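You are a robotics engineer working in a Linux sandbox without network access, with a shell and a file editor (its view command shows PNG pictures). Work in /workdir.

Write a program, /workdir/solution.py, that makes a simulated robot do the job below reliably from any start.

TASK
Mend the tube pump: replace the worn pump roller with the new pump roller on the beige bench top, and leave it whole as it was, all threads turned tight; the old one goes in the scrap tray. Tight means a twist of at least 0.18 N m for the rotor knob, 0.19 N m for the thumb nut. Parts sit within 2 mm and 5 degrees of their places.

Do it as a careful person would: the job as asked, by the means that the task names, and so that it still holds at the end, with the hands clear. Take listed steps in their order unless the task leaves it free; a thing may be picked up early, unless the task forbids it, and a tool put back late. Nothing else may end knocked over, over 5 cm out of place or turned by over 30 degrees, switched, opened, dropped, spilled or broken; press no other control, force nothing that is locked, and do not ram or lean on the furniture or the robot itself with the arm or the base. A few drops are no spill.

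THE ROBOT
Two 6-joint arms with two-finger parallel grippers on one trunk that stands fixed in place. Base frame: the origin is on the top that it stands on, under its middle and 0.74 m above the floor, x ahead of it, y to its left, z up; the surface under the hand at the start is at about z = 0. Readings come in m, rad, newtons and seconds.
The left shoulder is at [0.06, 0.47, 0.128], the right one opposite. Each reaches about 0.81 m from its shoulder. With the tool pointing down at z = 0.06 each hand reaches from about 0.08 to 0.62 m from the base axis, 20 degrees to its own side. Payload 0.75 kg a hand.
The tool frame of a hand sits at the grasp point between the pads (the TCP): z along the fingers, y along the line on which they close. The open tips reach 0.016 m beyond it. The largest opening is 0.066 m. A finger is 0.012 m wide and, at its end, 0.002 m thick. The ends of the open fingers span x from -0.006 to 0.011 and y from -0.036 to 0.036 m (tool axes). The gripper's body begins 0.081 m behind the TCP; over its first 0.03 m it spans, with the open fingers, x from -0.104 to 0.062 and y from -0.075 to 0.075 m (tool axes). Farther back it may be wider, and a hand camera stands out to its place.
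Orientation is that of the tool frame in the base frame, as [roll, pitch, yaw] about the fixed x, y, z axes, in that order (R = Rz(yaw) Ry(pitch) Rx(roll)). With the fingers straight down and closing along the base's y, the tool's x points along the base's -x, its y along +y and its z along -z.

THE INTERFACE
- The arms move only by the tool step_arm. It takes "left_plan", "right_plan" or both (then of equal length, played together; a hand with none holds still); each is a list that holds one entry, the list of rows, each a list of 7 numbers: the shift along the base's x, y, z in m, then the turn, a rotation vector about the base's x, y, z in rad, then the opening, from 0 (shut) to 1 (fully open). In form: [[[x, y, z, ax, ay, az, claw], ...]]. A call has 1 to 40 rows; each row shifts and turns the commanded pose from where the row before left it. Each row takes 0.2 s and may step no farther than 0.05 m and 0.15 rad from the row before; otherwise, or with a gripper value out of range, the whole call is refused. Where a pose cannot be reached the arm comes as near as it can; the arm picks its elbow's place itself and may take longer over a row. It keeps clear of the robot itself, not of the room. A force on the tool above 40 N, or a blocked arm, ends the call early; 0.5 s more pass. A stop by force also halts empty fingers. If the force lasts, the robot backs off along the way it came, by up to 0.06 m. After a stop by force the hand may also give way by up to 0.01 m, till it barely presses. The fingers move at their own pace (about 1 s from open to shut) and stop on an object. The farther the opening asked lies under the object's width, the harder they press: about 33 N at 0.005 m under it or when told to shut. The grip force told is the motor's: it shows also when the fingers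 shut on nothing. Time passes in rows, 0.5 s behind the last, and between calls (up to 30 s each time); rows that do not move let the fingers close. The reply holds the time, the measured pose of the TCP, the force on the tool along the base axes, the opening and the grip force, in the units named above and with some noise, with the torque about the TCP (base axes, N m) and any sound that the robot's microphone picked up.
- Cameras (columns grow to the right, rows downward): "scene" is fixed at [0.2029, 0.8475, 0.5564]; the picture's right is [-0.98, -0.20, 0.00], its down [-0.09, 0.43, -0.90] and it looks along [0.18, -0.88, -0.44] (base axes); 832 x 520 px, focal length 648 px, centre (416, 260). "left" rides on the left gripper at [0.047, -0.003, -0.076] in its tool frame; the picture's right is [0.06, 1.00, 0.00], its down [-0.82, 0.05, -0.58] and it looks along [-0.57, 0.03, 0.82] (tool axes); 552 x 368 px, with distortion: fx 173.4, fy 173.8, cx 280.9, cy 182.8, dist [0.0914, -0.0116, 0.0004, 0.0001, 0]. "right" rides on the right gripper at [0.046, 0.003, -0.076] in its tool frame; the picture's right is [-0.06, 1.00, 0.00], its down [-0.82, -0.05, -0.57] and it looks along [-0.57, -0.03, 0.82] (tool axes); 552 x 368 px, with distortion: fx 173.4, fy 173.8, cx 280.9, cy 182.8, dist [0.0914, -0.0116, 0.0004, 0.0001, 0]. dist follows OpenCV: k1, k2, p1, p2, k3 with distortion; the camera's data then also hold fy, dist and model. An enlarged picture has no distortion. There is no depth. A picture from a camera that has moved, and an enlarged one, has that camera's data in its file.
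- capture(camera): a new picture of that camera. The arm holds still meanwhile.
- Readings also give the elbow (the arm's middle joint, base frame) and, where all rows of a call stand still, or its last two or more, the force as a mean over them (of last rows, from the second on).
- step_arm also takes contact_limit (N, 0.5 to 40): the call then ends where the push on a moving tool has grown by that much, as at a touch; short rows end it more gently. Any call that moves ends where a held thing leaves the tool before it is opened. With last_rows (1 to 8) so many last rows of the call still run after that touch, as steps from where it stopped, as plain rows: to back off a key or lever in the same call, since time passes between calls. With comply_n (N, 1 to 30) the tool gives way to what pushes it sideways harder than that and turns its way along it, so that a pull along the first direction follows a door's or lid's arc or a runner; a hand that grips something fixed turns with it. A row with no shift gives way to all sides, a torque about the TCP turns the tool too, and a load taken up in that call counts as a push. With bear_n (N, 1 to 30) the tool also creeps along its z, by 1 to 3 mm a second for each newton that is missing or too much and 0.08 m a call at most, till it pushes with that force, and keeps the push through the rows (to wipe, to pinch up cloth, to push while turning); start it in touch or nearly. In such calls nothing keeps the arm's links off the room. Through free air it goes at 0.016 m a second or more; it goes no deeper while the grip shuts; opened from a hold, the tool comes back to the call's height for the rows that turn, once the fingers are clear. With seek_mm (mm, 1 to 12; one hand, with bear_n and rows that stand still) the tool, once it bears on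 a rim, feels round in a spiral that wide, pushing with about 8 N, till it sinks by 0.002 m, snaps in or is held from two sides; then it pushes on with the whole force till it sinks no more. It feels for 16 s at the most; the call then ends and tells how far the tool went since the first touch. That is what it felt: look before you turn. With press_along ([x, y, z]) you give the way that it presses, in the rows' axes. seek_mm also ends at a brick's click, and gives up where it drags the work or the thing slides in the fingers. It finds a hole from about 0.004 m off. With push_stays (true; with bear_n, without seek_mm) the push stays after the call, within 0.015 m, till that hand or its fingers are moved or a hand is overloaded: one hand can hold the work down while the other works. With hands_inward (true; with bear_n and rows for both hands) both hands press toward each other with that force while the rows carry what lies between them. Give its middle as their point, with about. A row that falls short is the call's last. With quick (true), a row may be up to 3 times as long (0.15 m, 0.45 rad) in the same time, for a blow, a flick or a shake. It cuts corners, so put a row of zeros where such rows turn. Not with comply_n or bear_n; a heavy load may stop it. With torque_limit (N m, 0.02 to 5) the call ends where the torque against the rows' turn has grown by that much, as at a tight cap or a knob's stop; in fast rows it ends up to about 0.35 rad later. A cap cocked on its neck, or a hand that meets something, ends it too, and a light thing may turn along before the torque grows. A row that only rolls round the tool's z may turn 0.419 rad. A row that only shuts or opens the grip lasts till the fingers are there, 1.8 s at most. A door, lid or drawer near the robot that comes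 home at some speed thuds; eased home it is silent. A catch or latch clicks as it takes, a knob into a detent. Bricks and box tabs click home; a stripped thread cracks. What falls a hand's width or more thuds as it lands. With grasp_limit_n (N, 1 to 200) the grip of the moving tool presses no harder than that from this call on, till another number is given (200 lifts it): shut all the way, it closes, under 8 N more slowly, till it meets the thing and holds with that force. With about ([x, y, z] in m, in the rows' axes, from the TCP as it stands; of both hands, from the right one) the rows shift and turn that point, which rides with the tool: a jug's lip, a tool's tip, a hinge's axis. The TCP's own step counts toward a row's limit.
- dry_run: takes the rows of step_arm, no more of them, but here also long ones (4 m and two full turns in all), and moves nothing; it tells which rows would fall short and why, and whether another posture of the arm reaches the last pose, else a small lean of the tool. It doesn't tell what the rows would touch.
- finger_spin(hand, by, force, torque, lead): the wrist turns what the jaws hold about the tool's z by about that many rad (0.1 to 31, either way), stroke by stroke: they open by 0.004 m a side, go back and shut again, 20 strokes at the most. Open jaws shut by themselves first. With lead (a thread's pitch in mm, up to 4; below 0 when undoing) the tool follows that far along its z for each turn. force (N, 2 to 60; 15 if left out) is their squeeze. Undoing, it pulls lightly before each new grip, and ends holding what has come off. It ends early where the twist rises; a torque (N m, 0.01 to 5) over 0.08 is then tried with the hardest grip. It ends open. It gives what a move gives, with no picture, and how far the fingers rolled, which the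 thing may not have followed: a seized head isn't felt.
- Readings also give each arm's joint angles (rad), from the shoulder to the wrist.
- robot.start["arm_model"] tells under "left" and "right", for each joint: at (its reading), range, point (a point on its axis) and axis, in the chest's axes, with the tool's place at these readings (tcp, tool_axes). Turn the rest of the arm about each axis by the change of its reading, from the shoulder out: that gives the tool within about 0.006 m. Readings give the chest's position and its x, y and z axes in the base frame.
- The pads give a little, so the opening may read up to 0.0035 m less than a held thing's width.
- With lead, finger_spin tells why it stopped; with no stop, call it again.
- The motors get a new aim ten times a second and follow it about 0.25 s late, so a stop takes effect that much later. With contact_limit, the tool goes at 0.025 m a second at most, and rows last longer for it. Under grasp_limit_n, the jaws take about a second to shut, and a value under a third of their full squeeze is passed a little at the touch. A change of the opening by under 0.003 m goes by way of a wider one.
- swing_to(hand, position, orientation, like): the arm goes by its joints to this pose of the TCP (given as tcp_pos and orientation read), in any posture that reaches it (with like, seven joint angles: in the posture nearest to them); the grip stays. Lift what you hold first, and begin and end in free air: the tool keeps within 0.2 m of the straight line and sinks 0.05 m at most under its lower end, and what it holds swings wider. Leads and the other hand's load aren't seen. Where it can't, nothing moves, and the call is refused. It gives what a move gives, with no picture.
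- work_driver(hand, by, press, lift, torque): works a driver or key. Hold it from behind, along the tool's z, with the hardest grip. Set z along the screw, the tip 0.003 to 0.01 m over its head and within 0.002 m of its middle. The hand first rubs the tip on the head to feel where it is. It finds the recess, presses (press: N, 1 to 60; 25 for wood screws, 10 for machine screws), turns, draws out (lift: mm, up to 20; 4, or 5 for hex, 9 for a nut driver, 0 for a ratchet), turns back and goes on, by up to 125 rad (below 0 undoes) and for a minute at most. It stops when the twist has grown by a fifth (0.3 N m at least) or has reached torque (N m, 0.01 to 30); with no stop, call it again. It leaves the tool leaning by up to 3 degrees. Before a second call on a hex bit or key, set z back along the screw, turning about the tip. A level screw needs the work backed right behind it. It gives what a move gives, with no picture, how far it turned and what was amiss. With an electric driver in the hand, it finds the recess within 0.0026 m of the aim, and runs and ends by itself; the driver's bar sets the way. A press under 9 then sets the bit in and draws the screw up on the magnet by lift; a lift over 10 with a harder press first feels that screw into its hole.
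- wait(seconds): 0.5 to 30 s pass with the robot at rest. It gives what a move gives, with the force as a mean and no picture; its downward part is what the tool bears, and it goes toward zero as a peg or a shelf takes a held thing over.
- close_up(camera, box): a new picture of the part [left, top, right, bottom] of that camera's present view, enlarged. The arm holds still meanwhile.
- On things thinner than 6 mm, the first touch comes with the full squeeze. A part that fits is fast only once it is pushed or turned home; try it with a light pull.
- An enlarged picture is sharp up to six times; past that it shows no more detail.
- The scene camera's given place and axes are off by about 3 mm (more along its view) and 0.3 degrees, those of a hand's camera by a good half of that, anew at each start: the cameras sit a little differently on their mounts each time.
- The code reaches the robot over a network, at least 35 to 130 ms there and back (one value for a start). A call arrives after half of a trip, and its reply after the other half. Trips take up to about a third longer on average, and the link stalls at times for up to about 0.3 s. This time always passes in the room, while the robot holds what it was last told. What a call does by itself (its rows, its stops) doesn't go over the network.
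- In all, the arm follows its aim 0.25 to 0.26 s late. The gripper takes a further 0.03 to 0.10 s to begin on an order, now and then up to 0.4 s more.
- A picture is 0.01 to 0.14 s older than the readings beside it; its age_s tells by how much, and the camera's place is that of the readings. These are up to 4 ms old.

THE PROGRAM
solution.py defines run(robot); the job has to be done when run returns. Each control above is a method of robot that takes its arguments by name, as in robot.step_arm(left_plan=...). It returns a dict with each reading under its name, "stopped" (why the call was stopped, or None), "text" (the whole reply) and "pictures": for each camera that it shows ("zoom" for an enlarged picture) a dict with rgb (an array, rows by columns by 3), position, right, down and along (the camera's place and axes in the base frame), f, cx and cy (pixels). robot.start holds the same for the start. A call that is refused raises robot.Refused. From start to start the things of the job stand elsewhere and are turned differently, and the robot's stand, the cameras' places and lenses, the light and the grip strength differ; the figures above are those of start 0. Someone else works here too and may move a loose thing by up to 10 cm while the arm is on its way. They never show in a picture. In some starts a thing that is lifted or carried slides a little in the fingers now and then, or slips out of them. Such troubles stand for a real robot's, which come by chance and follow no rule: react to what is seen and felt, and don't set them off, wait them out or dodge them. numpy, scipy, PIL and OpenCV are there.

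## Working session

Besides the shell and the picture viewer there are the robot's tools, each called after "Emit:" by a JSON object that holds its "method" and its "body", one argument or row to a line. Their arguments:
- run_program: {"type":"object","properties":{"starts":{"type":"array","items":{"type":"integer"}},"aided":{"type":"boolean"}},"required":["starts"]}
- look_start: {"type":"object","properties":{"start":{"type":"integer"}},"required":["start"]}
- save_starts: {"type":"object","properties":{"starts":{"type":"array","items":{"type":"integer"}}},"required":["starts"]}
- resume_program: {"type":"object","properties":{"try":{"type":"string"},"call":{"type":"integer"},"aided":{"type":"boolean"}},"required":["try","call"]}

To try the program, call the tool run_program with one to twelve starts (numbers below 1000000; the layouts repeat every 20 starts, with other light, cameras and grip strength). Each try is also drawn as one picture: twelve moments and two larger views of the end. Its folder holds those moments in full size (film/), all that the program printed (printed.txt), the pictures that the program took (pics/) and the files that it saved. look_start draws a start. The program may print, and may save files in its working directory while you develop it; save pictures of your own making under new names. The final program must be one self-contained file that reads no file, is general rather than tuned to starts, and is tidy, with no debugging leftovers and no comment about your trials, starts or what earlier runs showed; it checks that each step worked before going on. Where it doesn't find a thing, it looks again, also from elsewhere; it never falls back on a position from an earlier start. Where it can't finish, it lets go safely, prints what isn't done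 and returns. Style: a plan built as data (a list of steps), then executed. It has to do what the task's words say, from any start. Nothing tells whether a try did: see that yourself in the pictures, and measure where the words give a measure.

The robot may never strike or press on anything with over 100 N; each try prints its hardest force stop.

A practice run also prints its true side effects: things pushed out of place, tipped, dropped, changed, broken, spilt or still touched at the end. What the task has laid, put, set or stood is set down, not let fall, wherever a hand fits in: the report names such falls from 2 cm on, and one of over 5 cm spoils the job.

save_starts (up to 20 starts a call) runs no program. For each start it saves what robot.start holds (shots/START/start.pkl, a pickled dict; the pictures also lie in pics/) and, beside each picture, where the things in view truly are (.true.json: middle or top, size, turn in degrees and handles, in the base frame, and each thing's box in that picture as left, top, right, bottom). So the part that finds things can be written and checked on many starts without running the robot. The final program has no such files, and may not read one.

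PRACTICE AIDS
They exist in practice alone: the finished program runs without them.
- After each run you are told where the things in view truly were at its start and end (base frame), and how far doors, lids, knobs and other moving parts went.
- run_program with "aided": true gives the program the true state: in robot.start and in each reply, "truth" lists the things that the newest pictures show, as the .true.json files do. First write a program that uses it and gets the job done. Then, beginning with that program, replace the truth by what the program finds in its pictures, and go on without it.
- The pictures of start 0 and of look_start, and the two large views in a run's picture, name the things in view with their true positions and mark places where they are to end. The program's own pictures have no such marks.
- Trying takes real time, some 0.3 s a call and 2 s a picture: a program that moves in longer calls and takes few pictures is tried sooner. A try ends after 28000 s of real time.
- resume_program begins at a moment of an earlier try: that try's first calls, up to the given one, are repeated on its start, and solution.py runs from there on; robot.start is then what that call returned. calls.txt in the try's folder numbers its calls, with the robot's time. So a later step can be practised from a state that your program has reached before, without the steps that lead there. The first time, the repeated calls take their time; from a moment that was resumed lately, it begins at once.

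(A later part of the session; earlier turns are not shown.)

Emit:
{"method": "run_program", "body": {
  "starts": [100,101,102,103,104,105,106,107,108,109,110,111]
}}

```text
start 100: the program ran to its end; ended at 1201 s after 907 calls; force stops 0; side effects: none; picture: runs/026_start100/film.png
truly, at the start (base frame, m): pump roller middle [0.416, -0.091, 0.011], turned 25.0 degrees; pump roller middle [0.329, 0.034, 0.087], turned -90.0 degrees; rotor disc middle [0.32, 0.05, 0.105], turned -90.0 degrees; pump guard middle [0.32, 0.05, 0.124], turned -90.0 degrees; rotor knob middle [0.32, 0.05, 0.122], turned -90.0 degrees; thumb nut middle [0.32, 0.1, 0.134], turned -90.0 degrees; thumb nut middle [0.32, 0.0, 0.134], turned -90.0 degrees; worn pump roller middle [0.302, 0.05, 0.087], turned -90.0 degrees; pump scrap top [0.279, -0.145, 0.004], turned -84.0 degrees; pump drive middle [0.32, 0.05, 0.06], turned -90.0 degrees; scrap tray middle [0.279, -0.145, 0.014], turned -84.0 degrees; leaflet middle [0.529, 0.193, 0.133], turned -99.0 degrees; pinion middle [0.28, -0.41, 0.011], turned -88.0 degrees
truly, at the end (base frame, m): pump roller middle [0.301, 0.049, 0.087], turned -3.0 degrees; pump roller middle [0.329, 0.033, 0.087], turned -89.0 degrees; rotor disc middle [0.32, 0.049, 0.105], turned -89.0 degrees; pump guard middle [0.319, 0.049, 0.124], turned -89.0 degrees; rotor knob middle [0.319, 0.049, 0.122], turned 2.0 degrees; thumb nut middle [0.318, 0.099, 0.134], turned -14.0 degrees; thumb nut middle [0.32, -0.001, 0.134], turned -120.0 degrees; worn pump roller middle [0.28, -0.144, 0.015], turned -115.0 degrees; pump scrap top [0.279, -0.145, 0.004], turned -84.0 degrees; pinion middle [0.28, -0.41, 0.011], turned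 -88.0 degrees; scrap tray middle [0.279, -0.145, 0.014], turned -84.0 degrees; clamp finger middle [0.4, -0.45, 0.018], turned -96.0 degrees; pump drive middle [0.319, 0.049, 0.06], turned -89.0 degrees
calls | 907 | t | 1201 | Trouble: the disc is not where it was | The pump is mended.

start 101: the program ran to its end; ended at 1140 s after 824 calls; force stops 0; side effects: none; picture: runs/026_start101/film.png
truly, at the start (base frame, m): pump roller middle [0.237, 0.035, 0.011], turned -130.0 degrees; pump roller middle [0.379, -0.016, 0.087], turned -90.0 degrees; rotor disc middle [0.37, 0.0, 0.105], turned -90.0 degrees; pump guard middle [0.37, 0.0, 0.124], turned -90.0 degrees; rotor knob middle [0.37, 0.0, 0.122], turned -90.0 degrees; thumb nut middle [0.37, 0.05, 0.134], turned -90.0 degrees; thumb nut middle [0.37, -0.05, 0.134], turned -90.0 degrees; worn pump roller middle [0.351, 0.0, 0.087], turned -90.0 degrees; pump scrap top [0.314, -0.197, 0.004], turned -128.0 degrees; pump drive middle [0.37, 0.0, 0.06], turned -90.0 degrees; scrap tray middle [0.314, -0.197, 0.014], turned -128.0 degrees; leaflet middle [0.568, 0.123, 0.133], turned -95.0 degrees
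truly, at the end (base frame, m): pump roller middle [0.351, 0.0, 0.087], turned -38.0 degrees; pump roller middle [0.379, -0.015, 0.087], turned -88.0 degrees; rotor disc middle [0.369, 0.001, 0.105], turned -88.0 degrees; pump guard middle [0.37, 0.0, 0.124], turned -88.0 degrees; rotor knob middle [0.369, 0.001, 0.122], turned -42.0 degrees; thumb nut middle [0.368, 0.051, 0.134], turned -61.0 degrees; thumb nut middle [0.371, -0.049, 0.134], turned 6.0 degrees; worn pump roller middle [0.314, -0.197, 0.015], turned -109.0 degrees; pump scrap top [0.314, -0.197, 0.004], turned -128.0 degrees; pinion middle [0.33, -0.46, 0.011], turned -88.0 degrees; scrap tray middle [0.314, -0.197, 0.014], turned -128.0 degrees
calls | 824 | t | 1140 | The pump is mended.

start 102: the program ran to its end; ended at 1180 s after 851 calls; force stops 0; side effects: none; picture: runs/026_start102/film.png
truly, at the start (base frame, m): pump roller middle [0.235, 0.22, 0.011], turned 25.0 degrees; pump roller middle [0.279, -0.016, 0.087], turned -90.0 degrees; rotor disc middle [0.27, 0.0, 0.105], turned -90.0 degrees; pump guard middle [0.27, 0.0, 0.124], turned -90.0 degrees; rotor knob middle [0.27, 0.0, 0.122], turned -90.0 degrees; thumb nut middle [0.27, 0.05, 0.134], turned -90.0 degrees; thumb nut middle [0.27, -0.05, 0.134], turned -90.0 degrees; worn pump roller middle [0.251, 0.0, 0.087], turned -90.0 degrees; pump scrap top [0.383, -0.194, 0.004], turned -59.0 degrees; pump drive middle [0.27, 0.0, 0.06], turned -90.0 degrees; leaflet middle [0.492, 0.118, 0.133], turned -86.0 degrees; scrap tray middle [0.383, -0.194, 0.014], turned -59.0 degrees
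truly, at the end (base frame, m): pump roller middle [0.252, 0.0, 0.087], turned 87.0 degrees; pump roller middle [0.28, -0.016, 0.087], turned -89.0 degrees; rotor disc middle [0.27, 0.001, 0.105], turned -89.0 degrees; pump guard middle [0.27, 0.001, 0.124], turned -89.0 degrees; rotor knob middle [0.271, 0.0, 0.122], turned 9.0 degrees; thumb nut middle [0.27, 0.05, 0.134], turned 4.0 degrees; thumb nut middle [0.271, -0.05, 0.134], turned 1.0 degrees; worn pump roller middle [0.385, -0.196, 0.015], turned -37.0 degrees; pump scrap top [0.383, -0.194, 0.004], turned -59.0 degrees; pinion middle [0.23, -0.46, 0.011], turned -88.0 degrees; scrap tray middle [0.383, -0.194, 0.014], turned -59.0 degrees
calls | 851 | t | 1180 | Trouble: the hand has strayed from the left nut | The pump is mended.

start 103: the program ran to its end; ended at 1086 s after 800 calls; force stops 0; side effects: none; picture: runs/026_start103/film.png
truly, at the start (base frame, m): pump roller middle [0.116, 0.02, 0.011], turned 171.0 degrees; pump roller middle [0.329, 0.034, 0.087], turned -90.0 degrees; rotor disc middle [0.32, 0.05, 0.105], turned -90.0 degrees; pump guard middle [0.32, 0.05, 0.124], turned -90.0 degrees; rotor knob middle [0.32, 0.05, 0.122], turned -90.0 degrees; thumb nut middle [0.32, 0.1, 0.134], turned -90.0 degrees; thumb nut middle [0.32, 0.0, 0.134], turned -90.0 degrees; worn pump roller middle [0.302, 0.05, 0.087], turned -90.0 degrees; pump scrap top [0.47, -0.157, 0.004], turned -75.0 degrees; pump drive middle [0.32, 0.05, 0.06], turned -90.0 degrees; leaflet middle [0.527, 0.187, 0.133], turned -83.0 degrees; scrap tray middle [0.47, -0.157, 0.014], turned -75.0 degrees; pinion middle [0.28, -0.41, 0.011], turned -88.0 degrees
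truly, at the end (base frame, m): pump roller middle [0.302, 0.049, 0.087], turned 126.0 degrees; pump roller middle [0.329, 0.032, 0.087], turned -92.0 degrees; rotor disc middle [0.321, 0.048, 0.105], turned -92.0 degrees; pump guard middle [0.32, 0.049, 0.124], turned -92.0 degrees; rotor knob middle [0.32, 0.048, 0.122], turned -7.0 degrees; thumb nut middle [0.322, 0.098, 0.134], turned 16.0 degrees; thumb nut middle [0.319, -0.002, 0.134], turned -4.0 degrees; worn pump roller middle [0.473, -0.153, 0.015], turned -90.0 degrees; pump scrap top [0.47, -0.157, 0.004], turned -75.0 degrees; pinion middle [0.28, -0.41, 0.011], turned -88.0 degrees; clamp finger middle [0.4, -0.45, 0.018], turned -96.0 degrees; pump drive middle [0.32, 0.048, 0.06], turned -92.0 degrees
calls | 800 | t | 1086 | Trouble: the left arm stopped: stopped in row 4 (left hand): the held thing left the tool; the commanded pose  | The pump is mended.

start 104: the program ran to its end; ended at 1074 s after 797 calls; force stops 0; side effects: none; picture: runs/026_start104/film.png
truly, at the start (base frame, m): pump roller middle [0.123, 0.098, 0.011], turned 138.0 degrees; pump roller middle [0.329, 0.016, 0.087], turned -90.0 degrees; rotor disc middle [0.32, 0.0, 0.105], turned -90.0 degrees; pump guard middle [0.32, 0.0, 0.124], turned -90.0 degrees; rotor knob middle [0.32, 0.0, 0.122], turned -90.0 degrees; thumb nut middle [0.32, 0.05, 0.134], turned -90.0 degrees; thumb nut middle [0.32, -0.05, 0.134], turned -90.0 degrees; worn pump roller middle [0.301, 0.0, 0.087], turned -90.0 degrees; pump scrap top [0.243, -0.187, 0.004], turned -71.0 degrees; pump drive middle [0.32, 0.0, 0.06], turned -90.0 degrees; scrap tray middle [0.243, -0.187, 0.014], turned -71.0 degrees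; leaflet middle [0.517, 0.004, 0.133], turned -90.0 degrees; pinion middle [0.28, -0.46, 0.011], turned -88.0 degrees; clamp finger middle [0.4, -0.5, 0.018], turned -96.0 degrees
truly, at the end (base frame, m): pump roller middle [0.303, 0.001, 0.087], turned -147.0 degrees; pump roller middle [0.33, -0.015, 0.087], turned -91.0 degrees; pump roller middle [0.331, 0.017, 0.087], turned -91.0 degrees; rotor disc middle [0.322, 0.0, 0.105], turned -91.0 degrees; pump guard middle [0.321, 0.0, 0.124], turned -91.0 degrees; rotor knob middle [0.322, 0.0, 0.122], turned 8.0 degrees; thumb nut middle [0.323, 0.05, 0.134], turned 28.0 degrees; thumb nut middle [0.32, -0.05, 0.134], turned -7.0 degrees; worn pump roller middle [0.246, -0.185, 0.015], turned -55.0 degrees; pump scrap top [0.243, -0.187, 0.004], turned -71.0 degrees; pinion middle [0.28, -0.46, 0.011], turned -88.0 degrees; scrap tray middle [0.243, -0.187, 0.014], turned -71.0 degrees; clamp finger middle [0.4, -0.5, 0.018], turned -96.0 degrees
calls | 797 | t | 1074 | The pump is mended.

start 105: the program ran to its end; ended at 1149 s after 898 calls; force stops 0; side effects: none; picture: runs/026_start105/film.png
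truly, at the start (base frame, m): pump roller middle [0.285, 0.039, 0.011], turned 176.0 degrees; pump roller middle [0.209, 0.097, 0.087], turned -135.0 degrees; rotor disc middle [0.191, 0.092, 0.105], turned -135.0 degrees; pump guard middle [0.191, 0.092, 0.124], turned -135.0 degrees; rotor knob middle [0.191, 0.092, 0.122], turned -135.0 degrees; thumb nut middle [0.226, 0.127, 0.134], turned -135.0 degrees; thumb nut middle [0.156, 0.057, 0.134], turned -135.0 degrees; worn pump roller middle [0.178, 0.105, 0.087], turned -135.0 degrees; leaflet middle [0.43, -0.011, 0.133], turned -133.0 degrees; pump drive middle [0.191, 0.092, 0.06], turned -135.0 degrees; scrap tray middle [0.026, -0.132, 0.014], turned -143.0 degrees; leaflet middle [0.577, -0.294, 0.133], turned 45.0 degrees
truly, at the end (base frame, m): pump roller middle [0.179, 0.106, 0.087], turned -3.0 degrees; pump roller middle [0.21, 0.097, 0.087], turned -137.0 degrees; rotor disc middle [0.192, 0.092, 0.105], turned -137.0 degrees; pump guard middle [0.192, 0.092, 0.124], turned -137.0 degrees; rotor knob middle [0.192, 0.092, 0.122], turned -62.0 degrees; thumb nut middle [0.229, 0.126, 0.134], turned -41.0 degrees; thumb nut middle [0.155, 0.058, 0.134], turned -160.0 degrees; worn pump roller middle [0.021, -0.131, 0.015], turned -115.0 degrees; pump drive middle [0.192, 0.092, 0.06], turned -137.0 degrees; scrap tray middle [0.026, -0.132, 0.014], turned -143.0 degrees; clamp finger middle [-0.106, -0.318, 0.018], turned -141.0 degrees
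calls | 898 | t | 1149 | The pump is mended.

start 106: the program ran to its end; ended at 1309 s after 945 calls; force stops 0; side effects: none; picture: runs/026_start106/film.png
truly, at the start (base frame, m): pump roller middle [0.336, 0.129, 0.011], turned -48.0 degrees; pump roller middle [0.379, 0.016, 0.087], turned -90.0 degrees; rotor disc middle [0.37, 0.0, 0.105], turned -90.0 degrees; pump guard middle [0.37, 0.0, 0.124], turned -90.0 degrees; rotor knob middle [0.37, 0.0, 0.122], turned -90.0 degrees; thumb nut middle [0.37, 0.05, 0.134], turned -90.0 degrees; thumb nut middle [0.37, -0.05, 0.134], turned -90.0 degrees; worn pump roller middle [0.351, 0.0, 0.087], turned -90.0 degrees; pump scrap top [0.328, -0.194, 0.004], turned -95.0 degrees; scrap tray middle [0.328, -0.194, 0.014], turned -95.0 degrees; pump drive middle [0.37, 0.0, 0.06], turned -90.0 degrees; leaflet middle [0.6, 0.02, 0.133], turned -85.0 degrees; pinion middle [0.33, -0.46, 0.011], turned -88.0 degrees
truly, at the end (base frame, m): pump roller middle [0.352, 0.0, 0.087], turned 55.0 degrees; pump roller middle [0.38, -0.016, 0.087], turned -90.0 degrees; pump roller middle [0.38, 0.016, 0.087], turned -90.0 degrees; rotor disc middle [0.37, 0.0, 0.105], turned -91.0 degrees; pump guard middle [0.37, 0.0, 0.124], turned -90.0 degrees; rotor knob middle [0.37, 0.0, 0.122], turned -2.0 degrees; thumb nut middle [0.37, 0.05, 0.134], turned 4.0 degrees; thumb nut middle [0.37, -0.05, 0.134], turned -4.0 degrees; pump scrap top [0.328, -0.194, 0.004], turned -95.0 degrees; scrap tray middle [0.328, -0.194, 0.014], turned -95.0 degrees
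calls | 945 | t | 1309 | Trouble: the disc is not in its place | The pump is mended.

start 107: the program ran to its end; ended at 1073 s after 806 calls; force stops 0; side effects: none; picture: runs/026_start107/film.png
truly, at the start (base frame, m): pump roller middle [0.328, -0.094, 0.011], turned 26.0 degrees; pump roller middle [0.329, 0.034, 0.087], turned -90.0 degrees; rotor disc middle [0.32, 0.05, 0.105], turned -90.0 degrees; pump guard middle [0.32, 0.05, 0.124], turned -90.0 degrees; rotor knob middle [0.32, 0.05, 0.122], turned -90.0 degrees; thumb nut middle [0.32, 0.1, 0.134], turned -90.0 degrees; thumb nut middle [0.32, 0.0, 0.134], turned -90.0 degrees; worn pump roller middle [0.302, 0.05, 0.087], turned -90.0 degrees; pump scrap top [0.364, -0.204, 0.004], turned -108.0 degrees; pump drive middle [0.32, 0.05, 0.06], turned -90.0 degrees; scrap tray middle [0.364, -0.204, 0.014], turned -108.0 degrees; leaflet middle [0.552, 0.183, 0.133], turned -86.0 degrees; pinion middle [0.28, -0.41, 0.011], turned -88.0 degrees; clamp finger middle [0.4, -0.45, 0.018], turned -96.0 degrees
truly, at the end (base frame, m): pump roller middle [0.303, 0.048, 0.087], turned -65.0 degrees; pump roller middle [0.33, 0.031, 0.087], turned -93.0 degrees; rotor disc middle [0.321, 0.047, 0.105], turned -93.0 degrees; pump guard middle [0.321, 0.048, 0.124], turned -92.0 degrees; rotor knob middle [0.321, 0.047, 0.122], turned -7.0 degrees; thumb nut middle [0.323, 0.097, 0.134], turned -1.0 degrees; thumb nut middle [0.319, -0.003, 0.134], turned -5.0 degrees; worn pump roller middle [0.37, -0.199, 0.015], turned -141.0 degrees; pump scrap top [0.364, -0.204, 0.004], turned -108.0 degrees; pinion middle [0.28, -0.41, 0.011], turned -88.0 degrees; clamp finger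 middle [0.4, -0.45, 0.018], turned -96.0 degrees; scrap tray middle [0.364, -0.204, 0.014], turned -108.0 degrees; pump drive middle [0.321, 0.047, 0.06], turned -93.0 degrees
calls | 806 | t | 1073 | The pump is mended.

start 108: the program ran to its end; ended at 1155 s after 827 calls; force stops 0; side effects: none; picture: runs/026_start108/film.png
truly, at the start (base frame, m): pump roller middle [0.279, 0.242, 0.011], turned 77.0 degrees; pump roller middle [0.279, -0.016, 0.087], turned -90.0 degrees; rotor disc middle [0.27, 0.0, 0.105], turned -90.0 degrees; pump guard middle [0.27, 0.0, 0.124], turned -90.0 degrees; rotor knob middle [0.27, 0.0, 0.122], turned -90.0 degrees; thumb nut middle [0.27, 0.05, 0.134], turned -90.0 degrees; thumb nut middle [0.27, -0.05, 0.134], turned -90.0 degrees; worn pump roller middle [0.251, 0.0, 0.087], turned -90.0 degrees; pump scrap top [0.355, -0.248, 0.004], turned -87.0 degrees; pump drive middle [0.27, 0.0, 0.06], turned -90.0 degrees; leaflet middle [0.477, 0.07, 0.133], turned -93.0 degrees; scrap tray middle [0.355, -0.248, 0.014], turned -87.0 degrees
truly, at the end (base frame, m): pump roller middle [0.254, 0.0, 0.087], turned 106.0 degrees; pump roller middle [0.281, -0.016, 0.087], turned -90.0 degrees; rotor disc middle [0.272, 0.0, 0.105], turned -90.0 degrees; pump guard middle [0.272, 0.0, 0.124], turned -91.0 degrees; rotor knob middle [0.272, 0.0, 0.122], turned 140.0 degrees; thumb nut middle [0.273, 0.05, 0.134], turned 54.0 degrees; thumb nut middle [0.272, -0.05, 0.134], turned 60.0 degrees; worn pump roller middle [0.353, -0.247, 0.015], turned -66.0 degrees; pump scrap top [0.355, -0.248, 0.004], turned -87.0 degrees; pinion middle [0.23, -0.46, 0.011], turned -88.0 degrees; scrap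 tray middle [0.355, -0.248, 0.014], turned -87.0 degrees
calls | 827 | t | 1155 | Trouble: the disc is not between the fingers | The pump is mended.

start 109: the program ran to its end; ended at 1241 s after 857 calls; force stops 0; side effects: none; picture: runs/026_start109/film.png
truly, at the start (base frame, m): pump roller middle [0.213, 0.203, 0.011], turned -107.0 degrees; pump roller middle [0.329, 0.034, 0.087], turned -90.0 degrees; pump roller middle [0.329, 0.066, 0.087], turned -90.0 degrees; rotor disc middle [0.32, 0.05, 0.105], turned -90.0 degrees; pump guard middle [0.32, 0.05, 0.124], turned -90.0 degrees; rotor knob middle [0.32, 0.05, 0.122], turned -90.0 degrees; thumb nut middle [0.32, 0.1, 0.134], turned -90.0 degrees; thumb nut middle [0.32, 0.0, 0.134], turned -90.0 degrees; worn pump roller middle [0.302, 0.05, 0.087], turned -90.0 degrees; pump scrap top [0.462, -0.148, 0.004], turned -100.0 degrees; pump drive middle [0.32, 0.05, 0.06], turned -90.0 degrees; leaflet middle [0.549, 0.153, 0.133], turned -93.0 degrees; scrap tray middle [0.462, -0.148, 0.014], turned -100.0 degrees; pinion middle [0.28, -0.41, 0.011], turned -88.0 degrees
truly, at the end (base frame, m): pump roller middle [0.301, 0.05, 0.087], turned -3.0 degrees; pump roller middle [0.329, 0.034, 0.087], turned -90.0 degrees; pump roller middle [0.329, 0.065, 0.087], turned -90.0 degrees; rotor disc middle [0.32, 0.05, 0.105], turned -90.0 degrees; pump guard middle [0.319, 0.049, 0.124], turned -90.0 degrees; rotor knob middle [0.32, 0.05, 0.122], turned 116.0 degrees; thumb nut middle [0.32, 0.1, 0.134], turned -55.0 degrees; thumb nut middle [0.32, 0.0, 0.134], turned 11.0 degrees; worn pump roller middle [0.464, -0.149, 0.015], turned -98.0 degrees; pump scrap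 top [0.462, -0.147, 0.004], turned -100.0 degrees; pinion middle [0.28, -0.41, 0.011], turned -88.0 degrees; clamp finger middle [0.4, -0.45, 0.018], turned -96.0 degrees; pump drive middle [0.32, 0.05, 0.06], turned -90.0 degrees
calls | 857 | t | 1241 | Trouble: the left arm stopped: stopped in row 7 (left hand): the held thing left the tool; the commanded pose  | The pump is mended.

start 110: the program ran to its end; ended at 1072 s after 813 calls; force stops 0; side effects: none; picture: runs/026_start110/film.png
truly, at the start (base frame, m): pump roller middle [0.23, 0.203, 0.011], turned -136.0 degrees; pump roller middle [0.379, -0.016, 0.087], turned -90.0 degrees; pump roller middle [0.379, 0.016, 0.087], turned -90.0 degrees; rotor disc middle [0.37, 0.0, 0.105], turned -90.0 degrees; pump guard middle [0.37, 0.0, 0.124], turned -90.0 degrees; rotor knob middle [0.37, 0.0, 0.122], turned -90.0 degrees; thumb nut middle [0.37, 0.05, 0.134], turned -90.0 degrees; thumb nut middle [0.37, -0.05, 0.134], turned -90.0 degrees; worn pump roller middle [0.351, 0.0, 0.087], turned -90.0 degrees; pump scrap top [0.336, -0.172, 0.004], turned -53.0 degrees; pump drive middle [0.37, 0.0, 0.06], turned -90.0 degrees; scrap tray middle [0.336, -0.172, 0.014], turned -53.0 degrees; leaflet middle [0.556, 0.106, 0.133], turned -91.0 degrees
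truly, at the end (base frame, m): pump roller middle [0.356, 0.002, 0.087], turned -72.0 degrees; pump roller middle [0.384, -0.012, 0.087], turned -88.0 degrees; pump roller middle [0.383, 0.02, 0.087], turned -88.0 degrees; rotor disc middle [0.374, 0.003, 0.105], turned -88.0 degrees; pump guard middle [0.374, 0.003, 0.124], turned -88.0 degrees; rotor knob middle [0.374, 0.003, 0.122], turned -45.0 degrees; thumb nut middle [0.372, 0.053, 0.134], turned -4.0 degrees; thumb nut middle [0.376, -0.047, 0.134], turned -17.0 degrees; worn pump roller middle [0.336, -0.174, 0.015], turned -40.0 degrees; pump scrap top [0.336, -0.172, 0.004], turned -53.0 degrees; scrap tray middle [0.336, -0.172, 0.014], turned -53.0 degrees
calls | 813 | t | 1072 | The pump is mended.

start 111: the program ran to its end; ended at 1141 s after 841 calls; force stops 0; side effects: none; picture: runs/026_start111/film.png
truly, at the start (base frame, m): pump roller middle [0.286, 0.18, 0.011], turned -93.0 degrees; pump roller middle [0.279, 0.066, 0.087], turned -90.0 degrees; rotor disc middle [0.27, 0.05, 0.105], turned -90.0 degrees; pump guard middle [0.27, 0.05, 0.124], turned -90.0 degrees; rotor knob middle [0.27, 0.05, 0.122], turned -90.0 degrees; thumb nut middle [0.27, 0.1, 0.134], turned -90.0 degrees; thumb nut middle [0.27, 0.0, 0.134], turned -90.0 degrees; worn pump roller middle [0.252, 0.05, 0.087], turned -90.0 degrees; pump scrap top [0.251, -0.214, 0.004], turned -117.0 degrees; pump drive middle [0.27, 0.05, 0.06], turned -90.0 degrees; leaflet middle [0.49, 0.164, 0.133], turned -90.0 degrees; scrap tray middle [0.251, -0.214, 0.014], turned -117.0 degrees
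truly, at the end (base frame, m): pump roller middle [0.252, 0.05, 0.087], turned -33.0 degrees; pump roller middle [0.28, 0.034, 0.087], turned -90.0 degrees; pump roller middle [0.28, 0.066, 0.087], turned -90.0 degrees; rotor disc middle [0.27, 0.05, 0.105], turned -90.0 degrees; pump guard middle [0.27, 0.051, 0.124], turned -90.0 degrees; rotor knob middle [0.27, 0.05, 0.122], turned -2.0 degrees; thumb nut middle [0.27, 0.1, 0.134], turned -1.0 degrees; thumb nut middle [0.27, 0.0, 0.134], turned 1.0 degrees; worn pump roller middle [0.252, -0.214, 0.015], turned -99.0 degrees; pump scrap top [0.251, -0.214, 0.004], turned -117.0 degrees; pinion middle [0.23, -0.41, 0.011], turned -88.0 degrees; scrap tray middle [0.251, -0.214, 0.014], turned -117.0 degrees; clamp finger middle [0.35, -0.45, 0.018], turned -96.0 degrees; pump drive middle [0.27, 0.05, 0.06], turned -90.0 degrees
calls | 841 | t | 1141 | The pump is mended.
```

```bash
cd /workdir; ls runs/026_start100 | head -30; for s in 100 101 102 103 104 105 106 107 108 109 110 111; do echo "== $s"; grep -n "Trouble\|   ! " runs/026_start$s/trace.txt | grep -v "torque against" | cut -c1-220 | head -12; done
```

```text
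calls.txt
film
film.png
log.pkl
pics
printed.txt
solution.py
state_look_round_.pkl
state_put_on_disc.pkl
state_put_on_guard.pkl
state_put_on_knob.pkl
state_put_on_left_nut.pkl
state_put_on_new_roller.pkl
state_put_on_right_nut.pkl
state_scrap_worn_roller.pkl
state_take_off_disc.pkl
state_take_off_guard.pkl
state_take_off_knob.pkl
state_take_off_left_nut.pkl
state_take_off_right_nut.pkl
state_tighten_knob.pkl
state_tighten_left_nut.pkl
state_tighten_right_nut.pkl
trace.txt
views.pkl
== 100
277:[382-389 t545] pick(disc) RAISED Trouble the disc is not where it was
278:Trouble: the disc is not where it was
422:   ! 590 stopped in row 21 (left hand): the torque grew by the amount asked; the commanded pose is now the measured one stopped in row 21 (left hand): the torque grew by the amount asked; the commanded pose is now th
515:   ! 752 stopped in row 21 (left hand): the torque grew by the amount asked; the commanded pose is now the measured one stopped in row 21 (left hand): the torque grew by the amount asked; the commanded pose is now th
542:   ! 782 None left hand out of reach, approached as far as the arm can: row 18 (row 18: the arm is stretched; short by 0.004 m and 0.017 rad)
573:   ! 886 stopped in row 20 (left hand): the torque grew by the amount asked; the commanded pose is now the measured one stopped in row 20 (left hand): the torque grew by the amount asked; the commanded pose is now th
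== 101
230:   ! 361 None left hand out of reach, approached as far as the arm can: row 16 (row 16: the arm is stretched; short by 0.005 m and 0.052 rad)
391:   ! 541 stopped in row 20 (left hand): the torque grew by the amount asked; the commanded pose is now the measured one stopped in row 20 (left hand): the torque grew by the amount asked; the commanded pose is now th
486:   ! 705 stopped in row 20 (left hand): the torque grew by the amount asked; the commanded pose is now the measured one stopped in row 20 (left hand): the torque grew by the amount asked; the commanded pose is now th
542:   ! 805 stopped in row 21 (right hand): the torque grew by the amount asked; the commanded pose is now the measured one stopped in row 21 (right hand): the torque grew by the amount asked; the commanded pose is now 
== 102
399:   ! 498 stopped in row 20 (left hand): the torque grew by the amount asked; the commanded pose is now the measured one stopped in row 20 (left hand): the torque grew by the amount asked; the commanded pose is now th
495:   ! 670 stopped in row 21 (left hand): the torque grew by the amount asked; the commanded pose is now the measured one stopped in row 21 (left hand): the torque grew by the amount asked; the commanded pose is now th
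498:[670-682 t951] nip_up(left left nut) RAISED Trouble the hand has strayed from the left nut F[-1.0, 2.0, 1.0] gap 36.8
499:Trouble: the hand has strayed from the left nut
526:   ! 726 stopped in row 2 (left hand): the torque grew by the amount asked; the commanded pose is now the measured one stopped in row 2 (left hand): the torque grew by the amount asked; the commanded pose is now the 
579:   ! 830 stopped in row 20 (right hand): the torque grew by the amount asked; the commanded pose is now the measured one stopped in row 20 (right hand): the torque grew by the amount asked; the commanded pose is now 
== 103
137:   ! 272 stopped in row 4 (left hand): the held thing left the tool; the commanded pose is now the measured one heard: thud | stopped in row 4 (left hand): the held thing left the tool; the commanded pose is now the 
138:[271-272 t411] set_down(left knob) RAISED Trouble the left arm stopped: stopped in row 4 (left hand): the held thing left the tool; the commanded pose is now the measured one F[0.0, -0.0, -0.0] gap 0.1
139:Trouble: the left arm stopped: stopped in row 4 (left hand): the held thing left the tool; the commanded pose is now the measured one
201:   ! 371 None right hand out of reach, approached as far as the arm can: row 9 (row 9: the arm is stretched; short by 0.003 m and 0.0 rad)
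343:   ! 536 stopped in row 20 (left hand): the torque grew by the amount asked; the commanded pose is now the measured one stopped in row 20 (left hand): the torque grew by the amount asked; the commanded pose is now th
445:   ! 678 stopped in row 21 (left hand): the torque grew by the amount asked; the commanded pose is now the measured one stopped in row 21 (left hand): the torque grew by the amount asked; the commanded pose is now th
499:   ! 779 stopped in row 21 (right hand): the torque grew by the amount asked; the commanded pose is now the measured one stopped in row 21 (right hand): the torque grew by the amount asked; the commanded pose is now 
== 104
377:   ! 504 stopped in row 21 (right hand): the torque grew by the amount asked; the commanded pose is now the measured one stopped in row 21 (right hand): the torque grew by the amount asked; the commanded pose is now 
400:   ! 529 None right hand out of reach, approached as far as the arm can: row 17 (row 17: the arm is stretched; short by 0.003 m and 0.0 rad)
467:   ! 660 stopped in row 24 (left hand): the torque grew by the amount asked; the commanded pose is now the measured one stopped in row 24 (left hand): the torque grew by the amount asked; the commanded pose is now th
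538:   ! 773 stopped in row 21 (right hand): the torque grew by the amount asked; the commanded pose is now the measured one stopped in row 21 (right hand): the torque grew by the amount asked; the commanded pose is now 
== 105
435:   ! 569 stopped in row 21 (left hand): the torque grew by the amount asked; the commanded pose is now the measured one stopped in row 21 (left hand): the torque grew by the amount asked; the commanded pose is now th
548:   ! 776 stopped in row 21 (left hand): the torque grew by the amount asked; the commanded pose is now the measured one stopped in row 21 (left hand): the torque grew by the amount asked; the commanded pose is now th
603:   ! 879 stopped in row 21 (left hand): the torque grew by the amount asked; the commanded pose is now the measured one stopped in row 21 (left hand): the torque grew by the amount asked; the commanded pose is now th
== 106
119:   ! 220 None left hand out of reach, approached as far as the arm can: row 18 (row 18: the arm is stretched; short by 0.005 m and 0.035 rad)
210:   ! 340 None right hand out of reach, approached as far as the arm can: row 29 (row 29: the arm is stretched; short by 0.005 m and 0.035 rad)
233:   ! 385 None left hand out of reach, approached as far as the arm can: row 18 (row 18: the arm is stretched; short by 0.006 m and 0.07 rad)
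281:Trouble: the disc is not in its place
523:   ! 681 stopped in row 19 (left hand): the torque grew by the amount asked; the commanded pose is now the measured one stopped in row 19 (left hand): the torque grew by the amount asked; the commanded pose is now th
617:   ! 832 stopped in row 22 (left hand): the torque grew by the amount asked; the commanded pose is now the measured one stopped in row 22 (left hand): the torque grew by the amount asked; the commanded pose is now th
668:   ! 927 stopped in row 20 (right hand): the torque grew by the amount asked; the commanded pose is now the measured one stopped in row 20 (right hand): the torque grew by the amount asked; the commanded pose is now 
== 107
382:   ! 511 stopped in row 20 (left hand): the torque grew by the amount asked; the commanded pose is now the measured one stopped in row 20 (left hand): the torque grew by the amount asked; the commanded pose is now th
519:   ! 682 stopped in row 21 (left hand): the torque grew by the amount asked; the commanded pose is now the measured one stopped in row 21 (left hand): the torque grew by the amount asked; the commanded pose is now th
579:   ! 788 stopped in row 21 (right hand): the torque grew by the amount asked; the commanded pose is now the measured one stopped in row 21 (right hand): the torque grew by the amount asked; the commanded pose is now 
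== 108
288:[380-390 t558] pick(disc) RAISED Trouble the disc is not between the fingers
289:Trouble: the disc is not between the fingers
482:   ! 578 stopped in row 20 (left hand): the torque grew by the amount asked; the commanded pose is now the measured one stopped in row 20 (left hand): the torque grew by the amount asked; the commanded pose is now th
576:   ! 707 stopped in row 21 (left hand): the torque grew by the amount asked; the commanded pose is now the measured one stopped in row 21 (left hand): the torque grew by the amount asked; the commanded pose is now th
632:   ! 806 stopped in row 21 (right hand): the torque grew by the amount asked; the commanded pose is now the measured one stopped in row 21 (right hand): the torque grew by the amount asked; the commanded pose is now 
== 109
224:   ! 339 None right hand out of reach, approached as far as the arm can: row 9 (row 9: the arm is stretched; short by 0.005 m and 0.0 rad)
408:   ! 507 stopped in row 14 (left hand): the torque grew by the amount asked; the commanded pose is now the measured one stopped in row 14 (left hand): the torque grew by the amount asked; the commanded pose is now th
435:   ! 545 stopped in row 7 (left hand): the held thing left the tool; the commanded pose is now the measured one stopped in row 7 (left hand): the held thing left the tool; the commanded pose is now the measured one
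436:[544-545 t813] insert(left guard) RAISED Trouble the left arm stopped: stopped in row 7 (left hand): the held thing left the tool; the commanded pose is now the measured one F[2.0, -2.0, 0.0] gap 0.0
437:Trouble: the left arm stopped: stopped in row 7 (left hand): the held thing left the tool; the commanded pose is now the measured one
556:   ! 720 stopped in row 27 (left hand): the torque grew by the amount asked; the commanded pose is now the measured one stopped in row 27 (left hand): the torque grew by the amount asked; the commanded pose is now th
611:   ! 840 stopped in row 21 (right hand): the torque grew by the amount asked; the commanded pose is now the measured one stopped in row 21 (right hand): the torque grew by the amount asked; the commanded pose is now 
== 110
360:   ! 484 None left hand out of reach, approached as far as the arm can: row 19 (row 19: the arm is stretched; short by 0.003 m and 0.105 rad)
361:   ! 485 None left hand out of reach, approached as far as the arm can: row 4 (row 4: the arm is stretched; short by 0.002 m and 0.105 rad)
362:   ! 486 None left hand out of reach, approached as far as the arm can: row 4 (row 4: the arm is stretched; short by 0.002 m and 0.105 rad)
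374:   ! 535 stopped in row 23 (left hand): the torque grew by the amount asked; the commanded pose is now the measured one stopped in row 23 (left hand): the torque grew by the amount asked; the commanded pose is now th
464:   ! 681 stopped in row 20 (left hand): the torque grew by the amount asked; the commanded pose is now the measured one stopped in row 20 (left hand): the torque grew by the amount asked; the commanded pose is now th
521:   ! 789 stopped in row 20 (right hand): the torque grew by the amount asked; the commanded pose is now the measured one stopped in row 20 (right hand): the torque grew by the amount asked; the commanded pose is now 
== 111
391:   ! 535 stopped in row 21 (left hand): the torque grew by the amount asked; the commanded pose is now the measured one stopped in row 21 (left hand): the torque grew by the amount asked; the commanded pose is now th
485:   ! 711 stopped in row 21 (left hand): the torque grew by the amount asked; the commanded pose is now the measured one stopped in row 21 (left hand): the torque grew by the amount asked; the commanded pose is now th
541:   ! 819 stopped in row 20 (right hand): the torque grew by the amount asked; the commanded pose is now the measured one stopped in row 20 (right hand): the torque grew by the amount asked; the commanded pose is now 
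```

View /workdir/runs/026_start106/film.png

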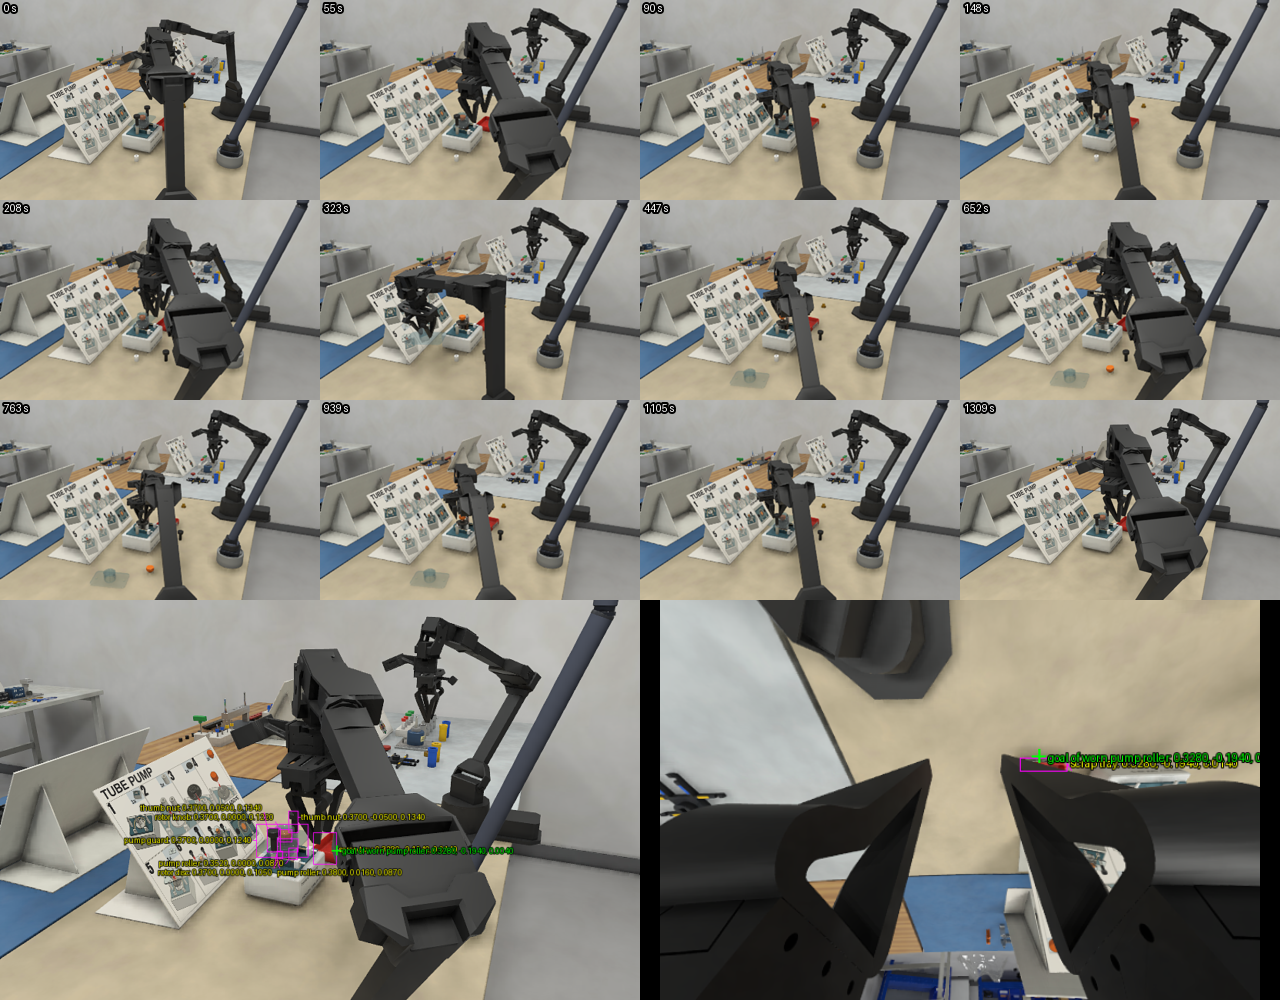

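```bash
cd /workdir && sed -n 196,345p runs/026_start106/trace.txt | cut -c1-200
```

```text
      v60 fit_held 0.61/115 moved [-0.0, 0.0, -0.1] [0.0, 0.1, -0.1]
[315-325 t492] pick(disc) right
[325-325 t492] parking_spot(right disc) [192.0, -192.0, 0.0] tilt [0.0, 0.0] yaw 46.3 F[-1.0, -1.0, -2.0] gap 20.9
      clutter 0
      v62 fit_held 0.81/153 moved [0.1, -0.1, 0.1] [-0.1, -0.2, -0.6]
      v62 fit_held 0.83/156 moved [-0.0, 0.0, -0.1] [0.0, 0.1, -2.2]
[330-335 t507] lower(right disc) -0.0003 F[-1.0, -3.0, 13.0] gap 20.9
      v63 fit_resting 0.97/147 moved [-1.2, -3.0, 0.2] [0.1, 0.1, 0.4]
[338-339 t510] sight(right disc) True F[0.0, -1.0, -1.0] gap 42.0
[327-339 t510] set_down(right disc)  F[0.0, -1.0, -1.0] gap 42.0
STATE take_off_disc call 339
===== scrap worn roller
[339-339 t510] best_grip(worn roller) 0.9294 right [0.8, 2.9, 27.0] tilt [0.0, 0.0] yaw -105.0
[339-339 t510] best_grip(worn roller) 0.9294 right [0.8, 2.9, 27.0] tilt [0.0, 0.0] yaw -105.0
   ! 340 None right hand out of reach, approached as far as the arm can: row 29 (row 29: the arm is stretched; short by 0.005 m and 0.035 rad)
      v64 fit_pump 0.81/241 moved [0.1, -0.2, -0.1] [0.1, -0.1, -0.1]
      v65 fit_held 0.87/71 moved [-0.6, 0.1, 0.1] [-0.7, 0.2, -0.0]
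      v65 fit_held 0.86/71 moved [0.0, 0.1, -0.3] [-0.4, 0.1, -0.0]
[339-352 t533] pick(worn roller) right
      clutter 0
      v67 fit_held 0.98/80 moved [0.1, 0.2, -0.3] [-0.4, 0.1, 0.0]
      v67 fit_held 0.96/80 moved [0.0, 0.0, -0.2] [-0.3, 0.1, 0.0]
[357-363 t544] lower(right worn roller) -0.0010 F[-1.0, -2.0, 11.0] gap 16.8
      v68 fit_resting 1.00/99 moved [0.0, -0.9, -0.2] [-0.0, -0.0, -0.0]
[366-367 t548] sight(right worn roller) True F[0.0, 0.0, -2.0] gap 37.6
[354-367 t548] set_down(right worn roller)  F[0.0, 0.0, -2.0] gap 37.6
STATE scrap_worn_roller call 367
===== put_on new roller
[367-367 t548] best_grip(new roller) 0.9250 left [-0.8, -2.9, 27.0] tilt [0.0, 0.0] yaw 75.0
[367-367 t548] best_grip(new roller) 0.9250 left [-0.8, -2.9, 27.0] tilt [0.0, 0.0] yaw 75.0
      v69 fit_resting 1.00/74 moved [0.2, 0.2, -0.5] [-0.1, -0.0, -0.0]
[369-370 t561] sight(left new roller) True F[-2.0, 2.0, -0.0] gap 37.4
      v70 fit_resting 1.00/97 moved [-0.8, -0.4, 0.4] [0.0, -0.0, 0.0]
[371-372 t562] sight(left new roller) True F[0.0, 1.0, 0.0] gap 37.4
      v71 fit_held 0.99/74 moved [-0.3, -0.7, 0.5] [0.4, -0.5, -0.0]
      v71 fit_held 0.97/73 moved [-0.0, -0.0, -0.1] [0.2, -0.1, 0.0]
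[367-384 t574] pick(new roller) left
   ! 385 None left hand out of reach, approached as far as the arm can: row 18 (row 18: the arm is stretched; short by 0.006 m and 0.07 rad)
      v72 fit_pump 0.83/272 moved [0.6, 2.5, 0.1] [0.1, -0.1, 0.0]
      v73 fit_held 0.45/34 moved [-0.0, -0.1, -0.1] [0.0, 0.2, 0.0]
      v73 fit_held 0.57/43 moved [0.2, 1.0, 2.9] [1.4, 0.2, 0.1]
      v73 fit_held 0.53/39 moved [0.6, 2.3, 5.3] [3.0, -0.3, 0.1]
      v73 fit_held 0.59/44 moved [-0.2, -0.6, 0.9] [0.2, 0.4, 0.0]
      v73 fit_held 0.49/36 moved [0.9, 3.1, 8.1] [4.9, -1.0, 0.1]
      v73 fit_held 0.55/42 moved [-0.8, -2.2, -0.5] [-0.2, 1.9, -0.1]
      v73 fit_held 0.59/44 moved [-0.0, 0.0, 0.0] [0.2, 0.4, -0.0]
      v74 fit_pump 0.80/278 moved [0.4, -0.3, 0.3] [0.0, -0.0, -0.0]
      v75 fit_held 0.85/63 moved [-0.2, -1.1, -2.9] [-1.3, -0.4, 0.0]
      v75 fit_held 0.85/63 moved [0.0, 0.0, 0.0] [-0.0, -0.2, -0.0]
[400-415 t603] lower(left new roller) 0.0003 F[4.0, -6.0, 6.0] gap 17.0
[393-415 t603] touch_down(left new roller) 0.0003 F[4.0, -6.0, 6.0] gap 17.0
[384-415 t603] insert(left new roller)  F[4.0, -6.0, 6.0] gap 17.0
      v76 fit_pump 0.82/286 moved [-0.1, 0.5, -0.3] [-0.1, -0.0, 0.0]
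      v76 is_home 0.93/57 moved [-0.1, 0.0, 0.4] [-0.1, 0.1, -0.0]
[418-419 t607] is_home(left new roller) True F[-3.0, 4.0, -2.0] gap 28.9
STATE put_on_new_roller call 419
===== put_on disc
[419-419 t607] best_grip(disc) 0.7890 right [6.2, 0.0, 19.8] tilt [-14.2, 0.0] yaw 180.0
[419-419 t607] best_grip(disc) 0.7890 right [6.2, 0.0, 19.8] tilt [-14.2, 0.0] yaw 180.0
      v77 fit_resting 0.98/135 moved [-0.1, -0.1, 0.6] [0.0, 0.0, -0.5]
[421-422 t618] sight(right disc) True F[-0.0, -1.0, 0.0] gap 41.8
      v78 fit_resting 1.00/154 moved [-0.5, 0.4, -0.5] [-0.0, 0.0, 0.5]
[423-424 t620] sight(right disc) True F[0.0, 1.0, 0.0] gap 41.8
      v79 fit_held 0.98/181 moved [-0.6, 0.6, -0.0] [0.2, -0.4, 0.2]
      v79 fit_held 0.98/183 moved [0.0, -0.0, 0.0] [0.1, 0.0, 1.0]
[419-436 t632] pick(disc) right
      v80 fit_pump 0.78/139 moved [-1.2, -2.4, 0.2] [0.0, 0.0, -0.0]
      v81 fit_held 0.82/155 moved [0.1, 0.0, 0.1] [-0.2, 0.0, 0.2]
      v81 fit_held 0.83/156 moved [0.0, 0.0, 0.0] [-0.1, 0.0, 1.0]
      v82 fit_pump 0.76/159 moved [0.1, 0.1, -0.3] [-0.0, 0.2, -0.0]
      v83 fit_held 0.76/142 moved [0.0, 0.0, 0.1] [0.3, 0.5, 0.2]
      v83 fit_held 0.76/143 moved [0.0, 0.0, 0.1] [0.3, 0.5, 0.2]
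      v83 fit_held 0.78/143 moved [-0.9, -0.0, -0.1] [0.0, 4.7, -0.2]
      v83 fit_held 0.75/138 moved [0.9, 0.0, 0.2] [0.4, -4.4, 0.4]
      v83 fit_held 0.58/108 moved [-1.6, -0.0, 1.0] [-0.0, 2.7, 0.1]
      v83 fit_held 0.72/129 moved [1.8, 0.0, 0.4] [-0.2, -8.9, 0.7]
      v83 fit_held 0.76/140 moved [0.1, -0.1, 0.1] [-0.7, 0.5, -4.2]
      v83 fit_held 0.77/142 moved [-0.0, 0.1, 0.0] [1.3, 0.4, 4.5]
      v83 fit_held 0.76/142 moved [0.0, -0.0, 0.0] [0.1, 0.1, 1.0]
[448-462 t658] lower(right disc) 0.0005 F[1.0, 1.0, 6.0] gap 20.0
[443-462 t658] touch_down(right disc) 0.0005 F[1.0, 1.0, 6.0] gap 20.0
[436-462 t658] insert(right disc)  F[1.0, 1.0, 6.0] gap 20.0
      v84 fit_pump 0.78/176 moved [0.3, -0.2, 0.0] [-0.1, -0.0, 0.0]
      v84 is_home 0.44/80 moved [-0.6, 1.0, 5.0] [-0.1, -0.0, 0.0]
[465-466 t661] is_home(right disc) False F[1.0, -1.0, -2.0] gap 33.3
Trouble: the disc is not in its place
[466-468 t665] free_hands() 
===== look_round
      v97 fit_resting 1.00/53 moved [-0.9, -0.3, 0.1] [0.0, -0.0, 0.0]
[498-499 t721] sight(left left nut) True F[-1.0, 1.0, -2.0] gap 65.8
[496-499 t721] find(left nut) 
      v98 fit_resting 1.00/52 moved [2.7, -0.1, -0.1] [-0.0, -0.0, -0.0]
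[501-502 t727] sight(right right nut) True F[-0.0, -2.0, -1.0] gap 65.9
[499-502 t727] find(right nut) 
      v99 fit_resting 1.00/130 moved [0.5, 3.1, -0.2] [-0.0, 0.0, -0.1]
[504-505 t732] sight(left guard) True F[-1.0, 0.0, -2.0] gap 65.8
[502-505 t732] find(guard) 
      v100 fit_resting 0.96/52 moved [-1.9, 0.4, -0.2] [-0.0, -0.0, 0.0]
[506-507 t734] sight(left knob) True F[0.0, -2.0, 3.0] gap 65.8
[505-507 t734] find(knob) 
      v101 fit_resting 0.05/2 moved [1.2, -1.6, -0.0] [0.0, 0.0, 0.0]
      v101 fit_resting 0.54/22 moved [1.8, 3.7, 0.0] [-0.0, -0.0, 0.0]
      v101 fit_resting 0.23/11 moved [0.7, 1.1, 0.0] [-0.0, 0.0, -0.6]
      v101 fit_resting 0.30/14 moved [0.4, 3.0, 0.0] [-0.0, 0.0, -0.8]
      v101 fit_resting 0.19/9 moved [-1.0, 4.2, 0.0] [-0.0, -0.0, 4.0]
      v101 fit_resting 0.21/10 moved [-3.0, -5.0, -0.1] [0.0, -0.0, 4.4]
      v101 fit_resting 0.28/13 moved [-2.2, -1.0, -0.0] [-0.0, -0.0, 3.3]
      v101 fit_resting 0.21/10 moved [-0.0, -1.4, -0.0] [0.0, 0.0, -2.1]
      v101 fit_resting 0.23/11 moved [0.7, 1.1, 0.0] [-0.0, 0.0, -0.6]
      v101 fit_resting 0.30/14 moved [0.4, 3.0, 0.0] [-0.0, 0.0, -0.8]
      v101 fit_resting 0.19/9 moved [-1.0, 4.2, 0.0] [-0.0, -0.0, 4.0]
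      v101 fit_resting 0.21/10 moved [-3.0, -5.0, -0.1] [0.0, -0.0, 4.4]
      v101 fit_resting 0.28/13 moved [-2.2, -1.0, -0.0] [-0.0, -0.0, 3.3]
      v101 fit_resting 0.21/10 moved [-0.0, -1.4, -0.0] [0.0, 0.0, -2.1]
      v101 fit_resting 0.14/3 moved [-9.7, 3.2, -0.1] [-0.0, -0.0, -0.0]
      v101 fit_resting 0.04/2 moved [11.3, 0.7, 0.1] [-0.0, 0.0, 0.6]
      v101 fit_resting 0.06/3 moved [12.0, 2.1, 0.2] [0.0, 0.0, 0.1]
      v101 fit_resting 0.03/1 moved [5.4, -3.2, 0.0] [0.0, 0.0, -0.4]
      v101 fit_resting 0.13/3 moved [-10.1, -0.1, -0.1] [-0.0, -0.0, -0.4]
      v101 fit_resting 0.05/1 moved [-6.5, -4.7, -0.1] [0.0, -0.0, 1.1]
      v101 fit_resting 0.03/1 moved [7.4, -4.8, 0.1] [0.0, 0.0, -1.1]
      v101 fit_resting 0.04/2 moved [11.3, 0.7, 0.1] [-0.0, 0.0, 0.6]
      v101 fit_resting 0.06/3 moved [12.0, 2.1, 0.2] [0.0, 0.0, 0.1]
      v101 fit_resting 0.03/1 moved [5.4, -3.2, 0.0] [0.0, 0.0, -0.4]
      v101 fit_resting 0.13/3 moved [-10.1, -0.1, -0.1] [-0.0, -0.0, -0.4]
      v101 fit_resting 0.05/1 moved [-6.5, -4.7, -0.1] [0.0, -0.0, 1.1]
      v101 fit_resting 0.03/1 moved [7.4, -4.8, 0.1] [0.0, 0.0, -1.1]
[509-510 t740] sight(right worn roller) False F[-1.0, -1.0, -1.0] gap 65.9
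      v102 fit_resting 0.53/21 moved [4.9, -2.5, 0.0] [0.0, 0.0, -0.0]
      v102 fit_resting 0.53/21 moved [1.6, 4.5, 0.1] [-0.0, -0.0, 0.0]
      v102 fit_resting 0.22/10 moved [1.2, 0.6, 0.0] [-0.0, 0.0, -0.9]
      v102 fit_resting 0.28/13 moved [0.6, 3.0, 0.0] [-0.0, 0.0, 1.9]
      v102 fit_resting 0.28/13 moved [-0.2, 3.9, 0.1] [-0.0, -0.0, -2.1]
      v102 fit_resting 0.20/9 moved [-3.2, 4.7, 0.0] [-0.0, -0.0, 4.9]
      v102 fit_resting 0.29/13 moved [-4.2, 2.9, 0.0] [0.0, -0.0, 0.3]
      v102 fit_resting 0.31/14 moved [-0.2, -1.1, 0.0] [0.0, -0.0, -0.2]
      v102 fit_resting 0.22/10 moved [1.2, 0.6, 0.0] [-0.0, 0.0, -0.9]
      v102 fit_resting 0.28/13 moved [0.6, 3.0, 0.0] [-0.0, 0.0, 1.9]
      v102 fit_resting 0.28/13 moved [-0.2, 3.9, 0.1] [-0.0, -0.0, -2.1]
      v102 fit_resting 0.20/9 moved [-3.2, 4.7, 0.0] [-0.0, -0.0, 4.9]
      v102 fit_resting 0.29/13 moved [-4.2, 2.9, 0.0] [0.0, -0.0, 0.3]
      v102 fit_resting 0.31/14 moved [-0.2, -1.1, 0.0] [0.0, -0.0, -0.2]
      v102 fit_resting 0.07/3 moved [2.5, -12.3, -0.0] [0.0, 0.0, -0.0]
      v102 fit_resting 0.00/0 moved [0.0, 0.0, 0.0] [0.0, 0.0, 0.0]
      v102 fit_resting 0.08/4 moved [3.0, -12.4, -0.2] [0.0, 0.0, -12.4]
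      v102 fit_resting 0.02/1 moved [1.1, 4.5, 0.0] [-0.0, 0.0, 0.6]
      v102 fit_resting 0.00/0 moved [0.0, 0.0, 0.0] [0.0, 0.0, 0.0]
      v102 fit_resting 0.04/2 moved [-0.0, -10.5, -0.1] [0.0, -0.0, 0.6]
      v102 fit_resting 0.27/14 moved [-7.6, -11.8, -0.1] [0.0, -0.0, 22.8]
      v102 fit_resting 0.00/0 moved [0.0, 0.0, 0.0] [0.0, 0.0, 0.0]
```

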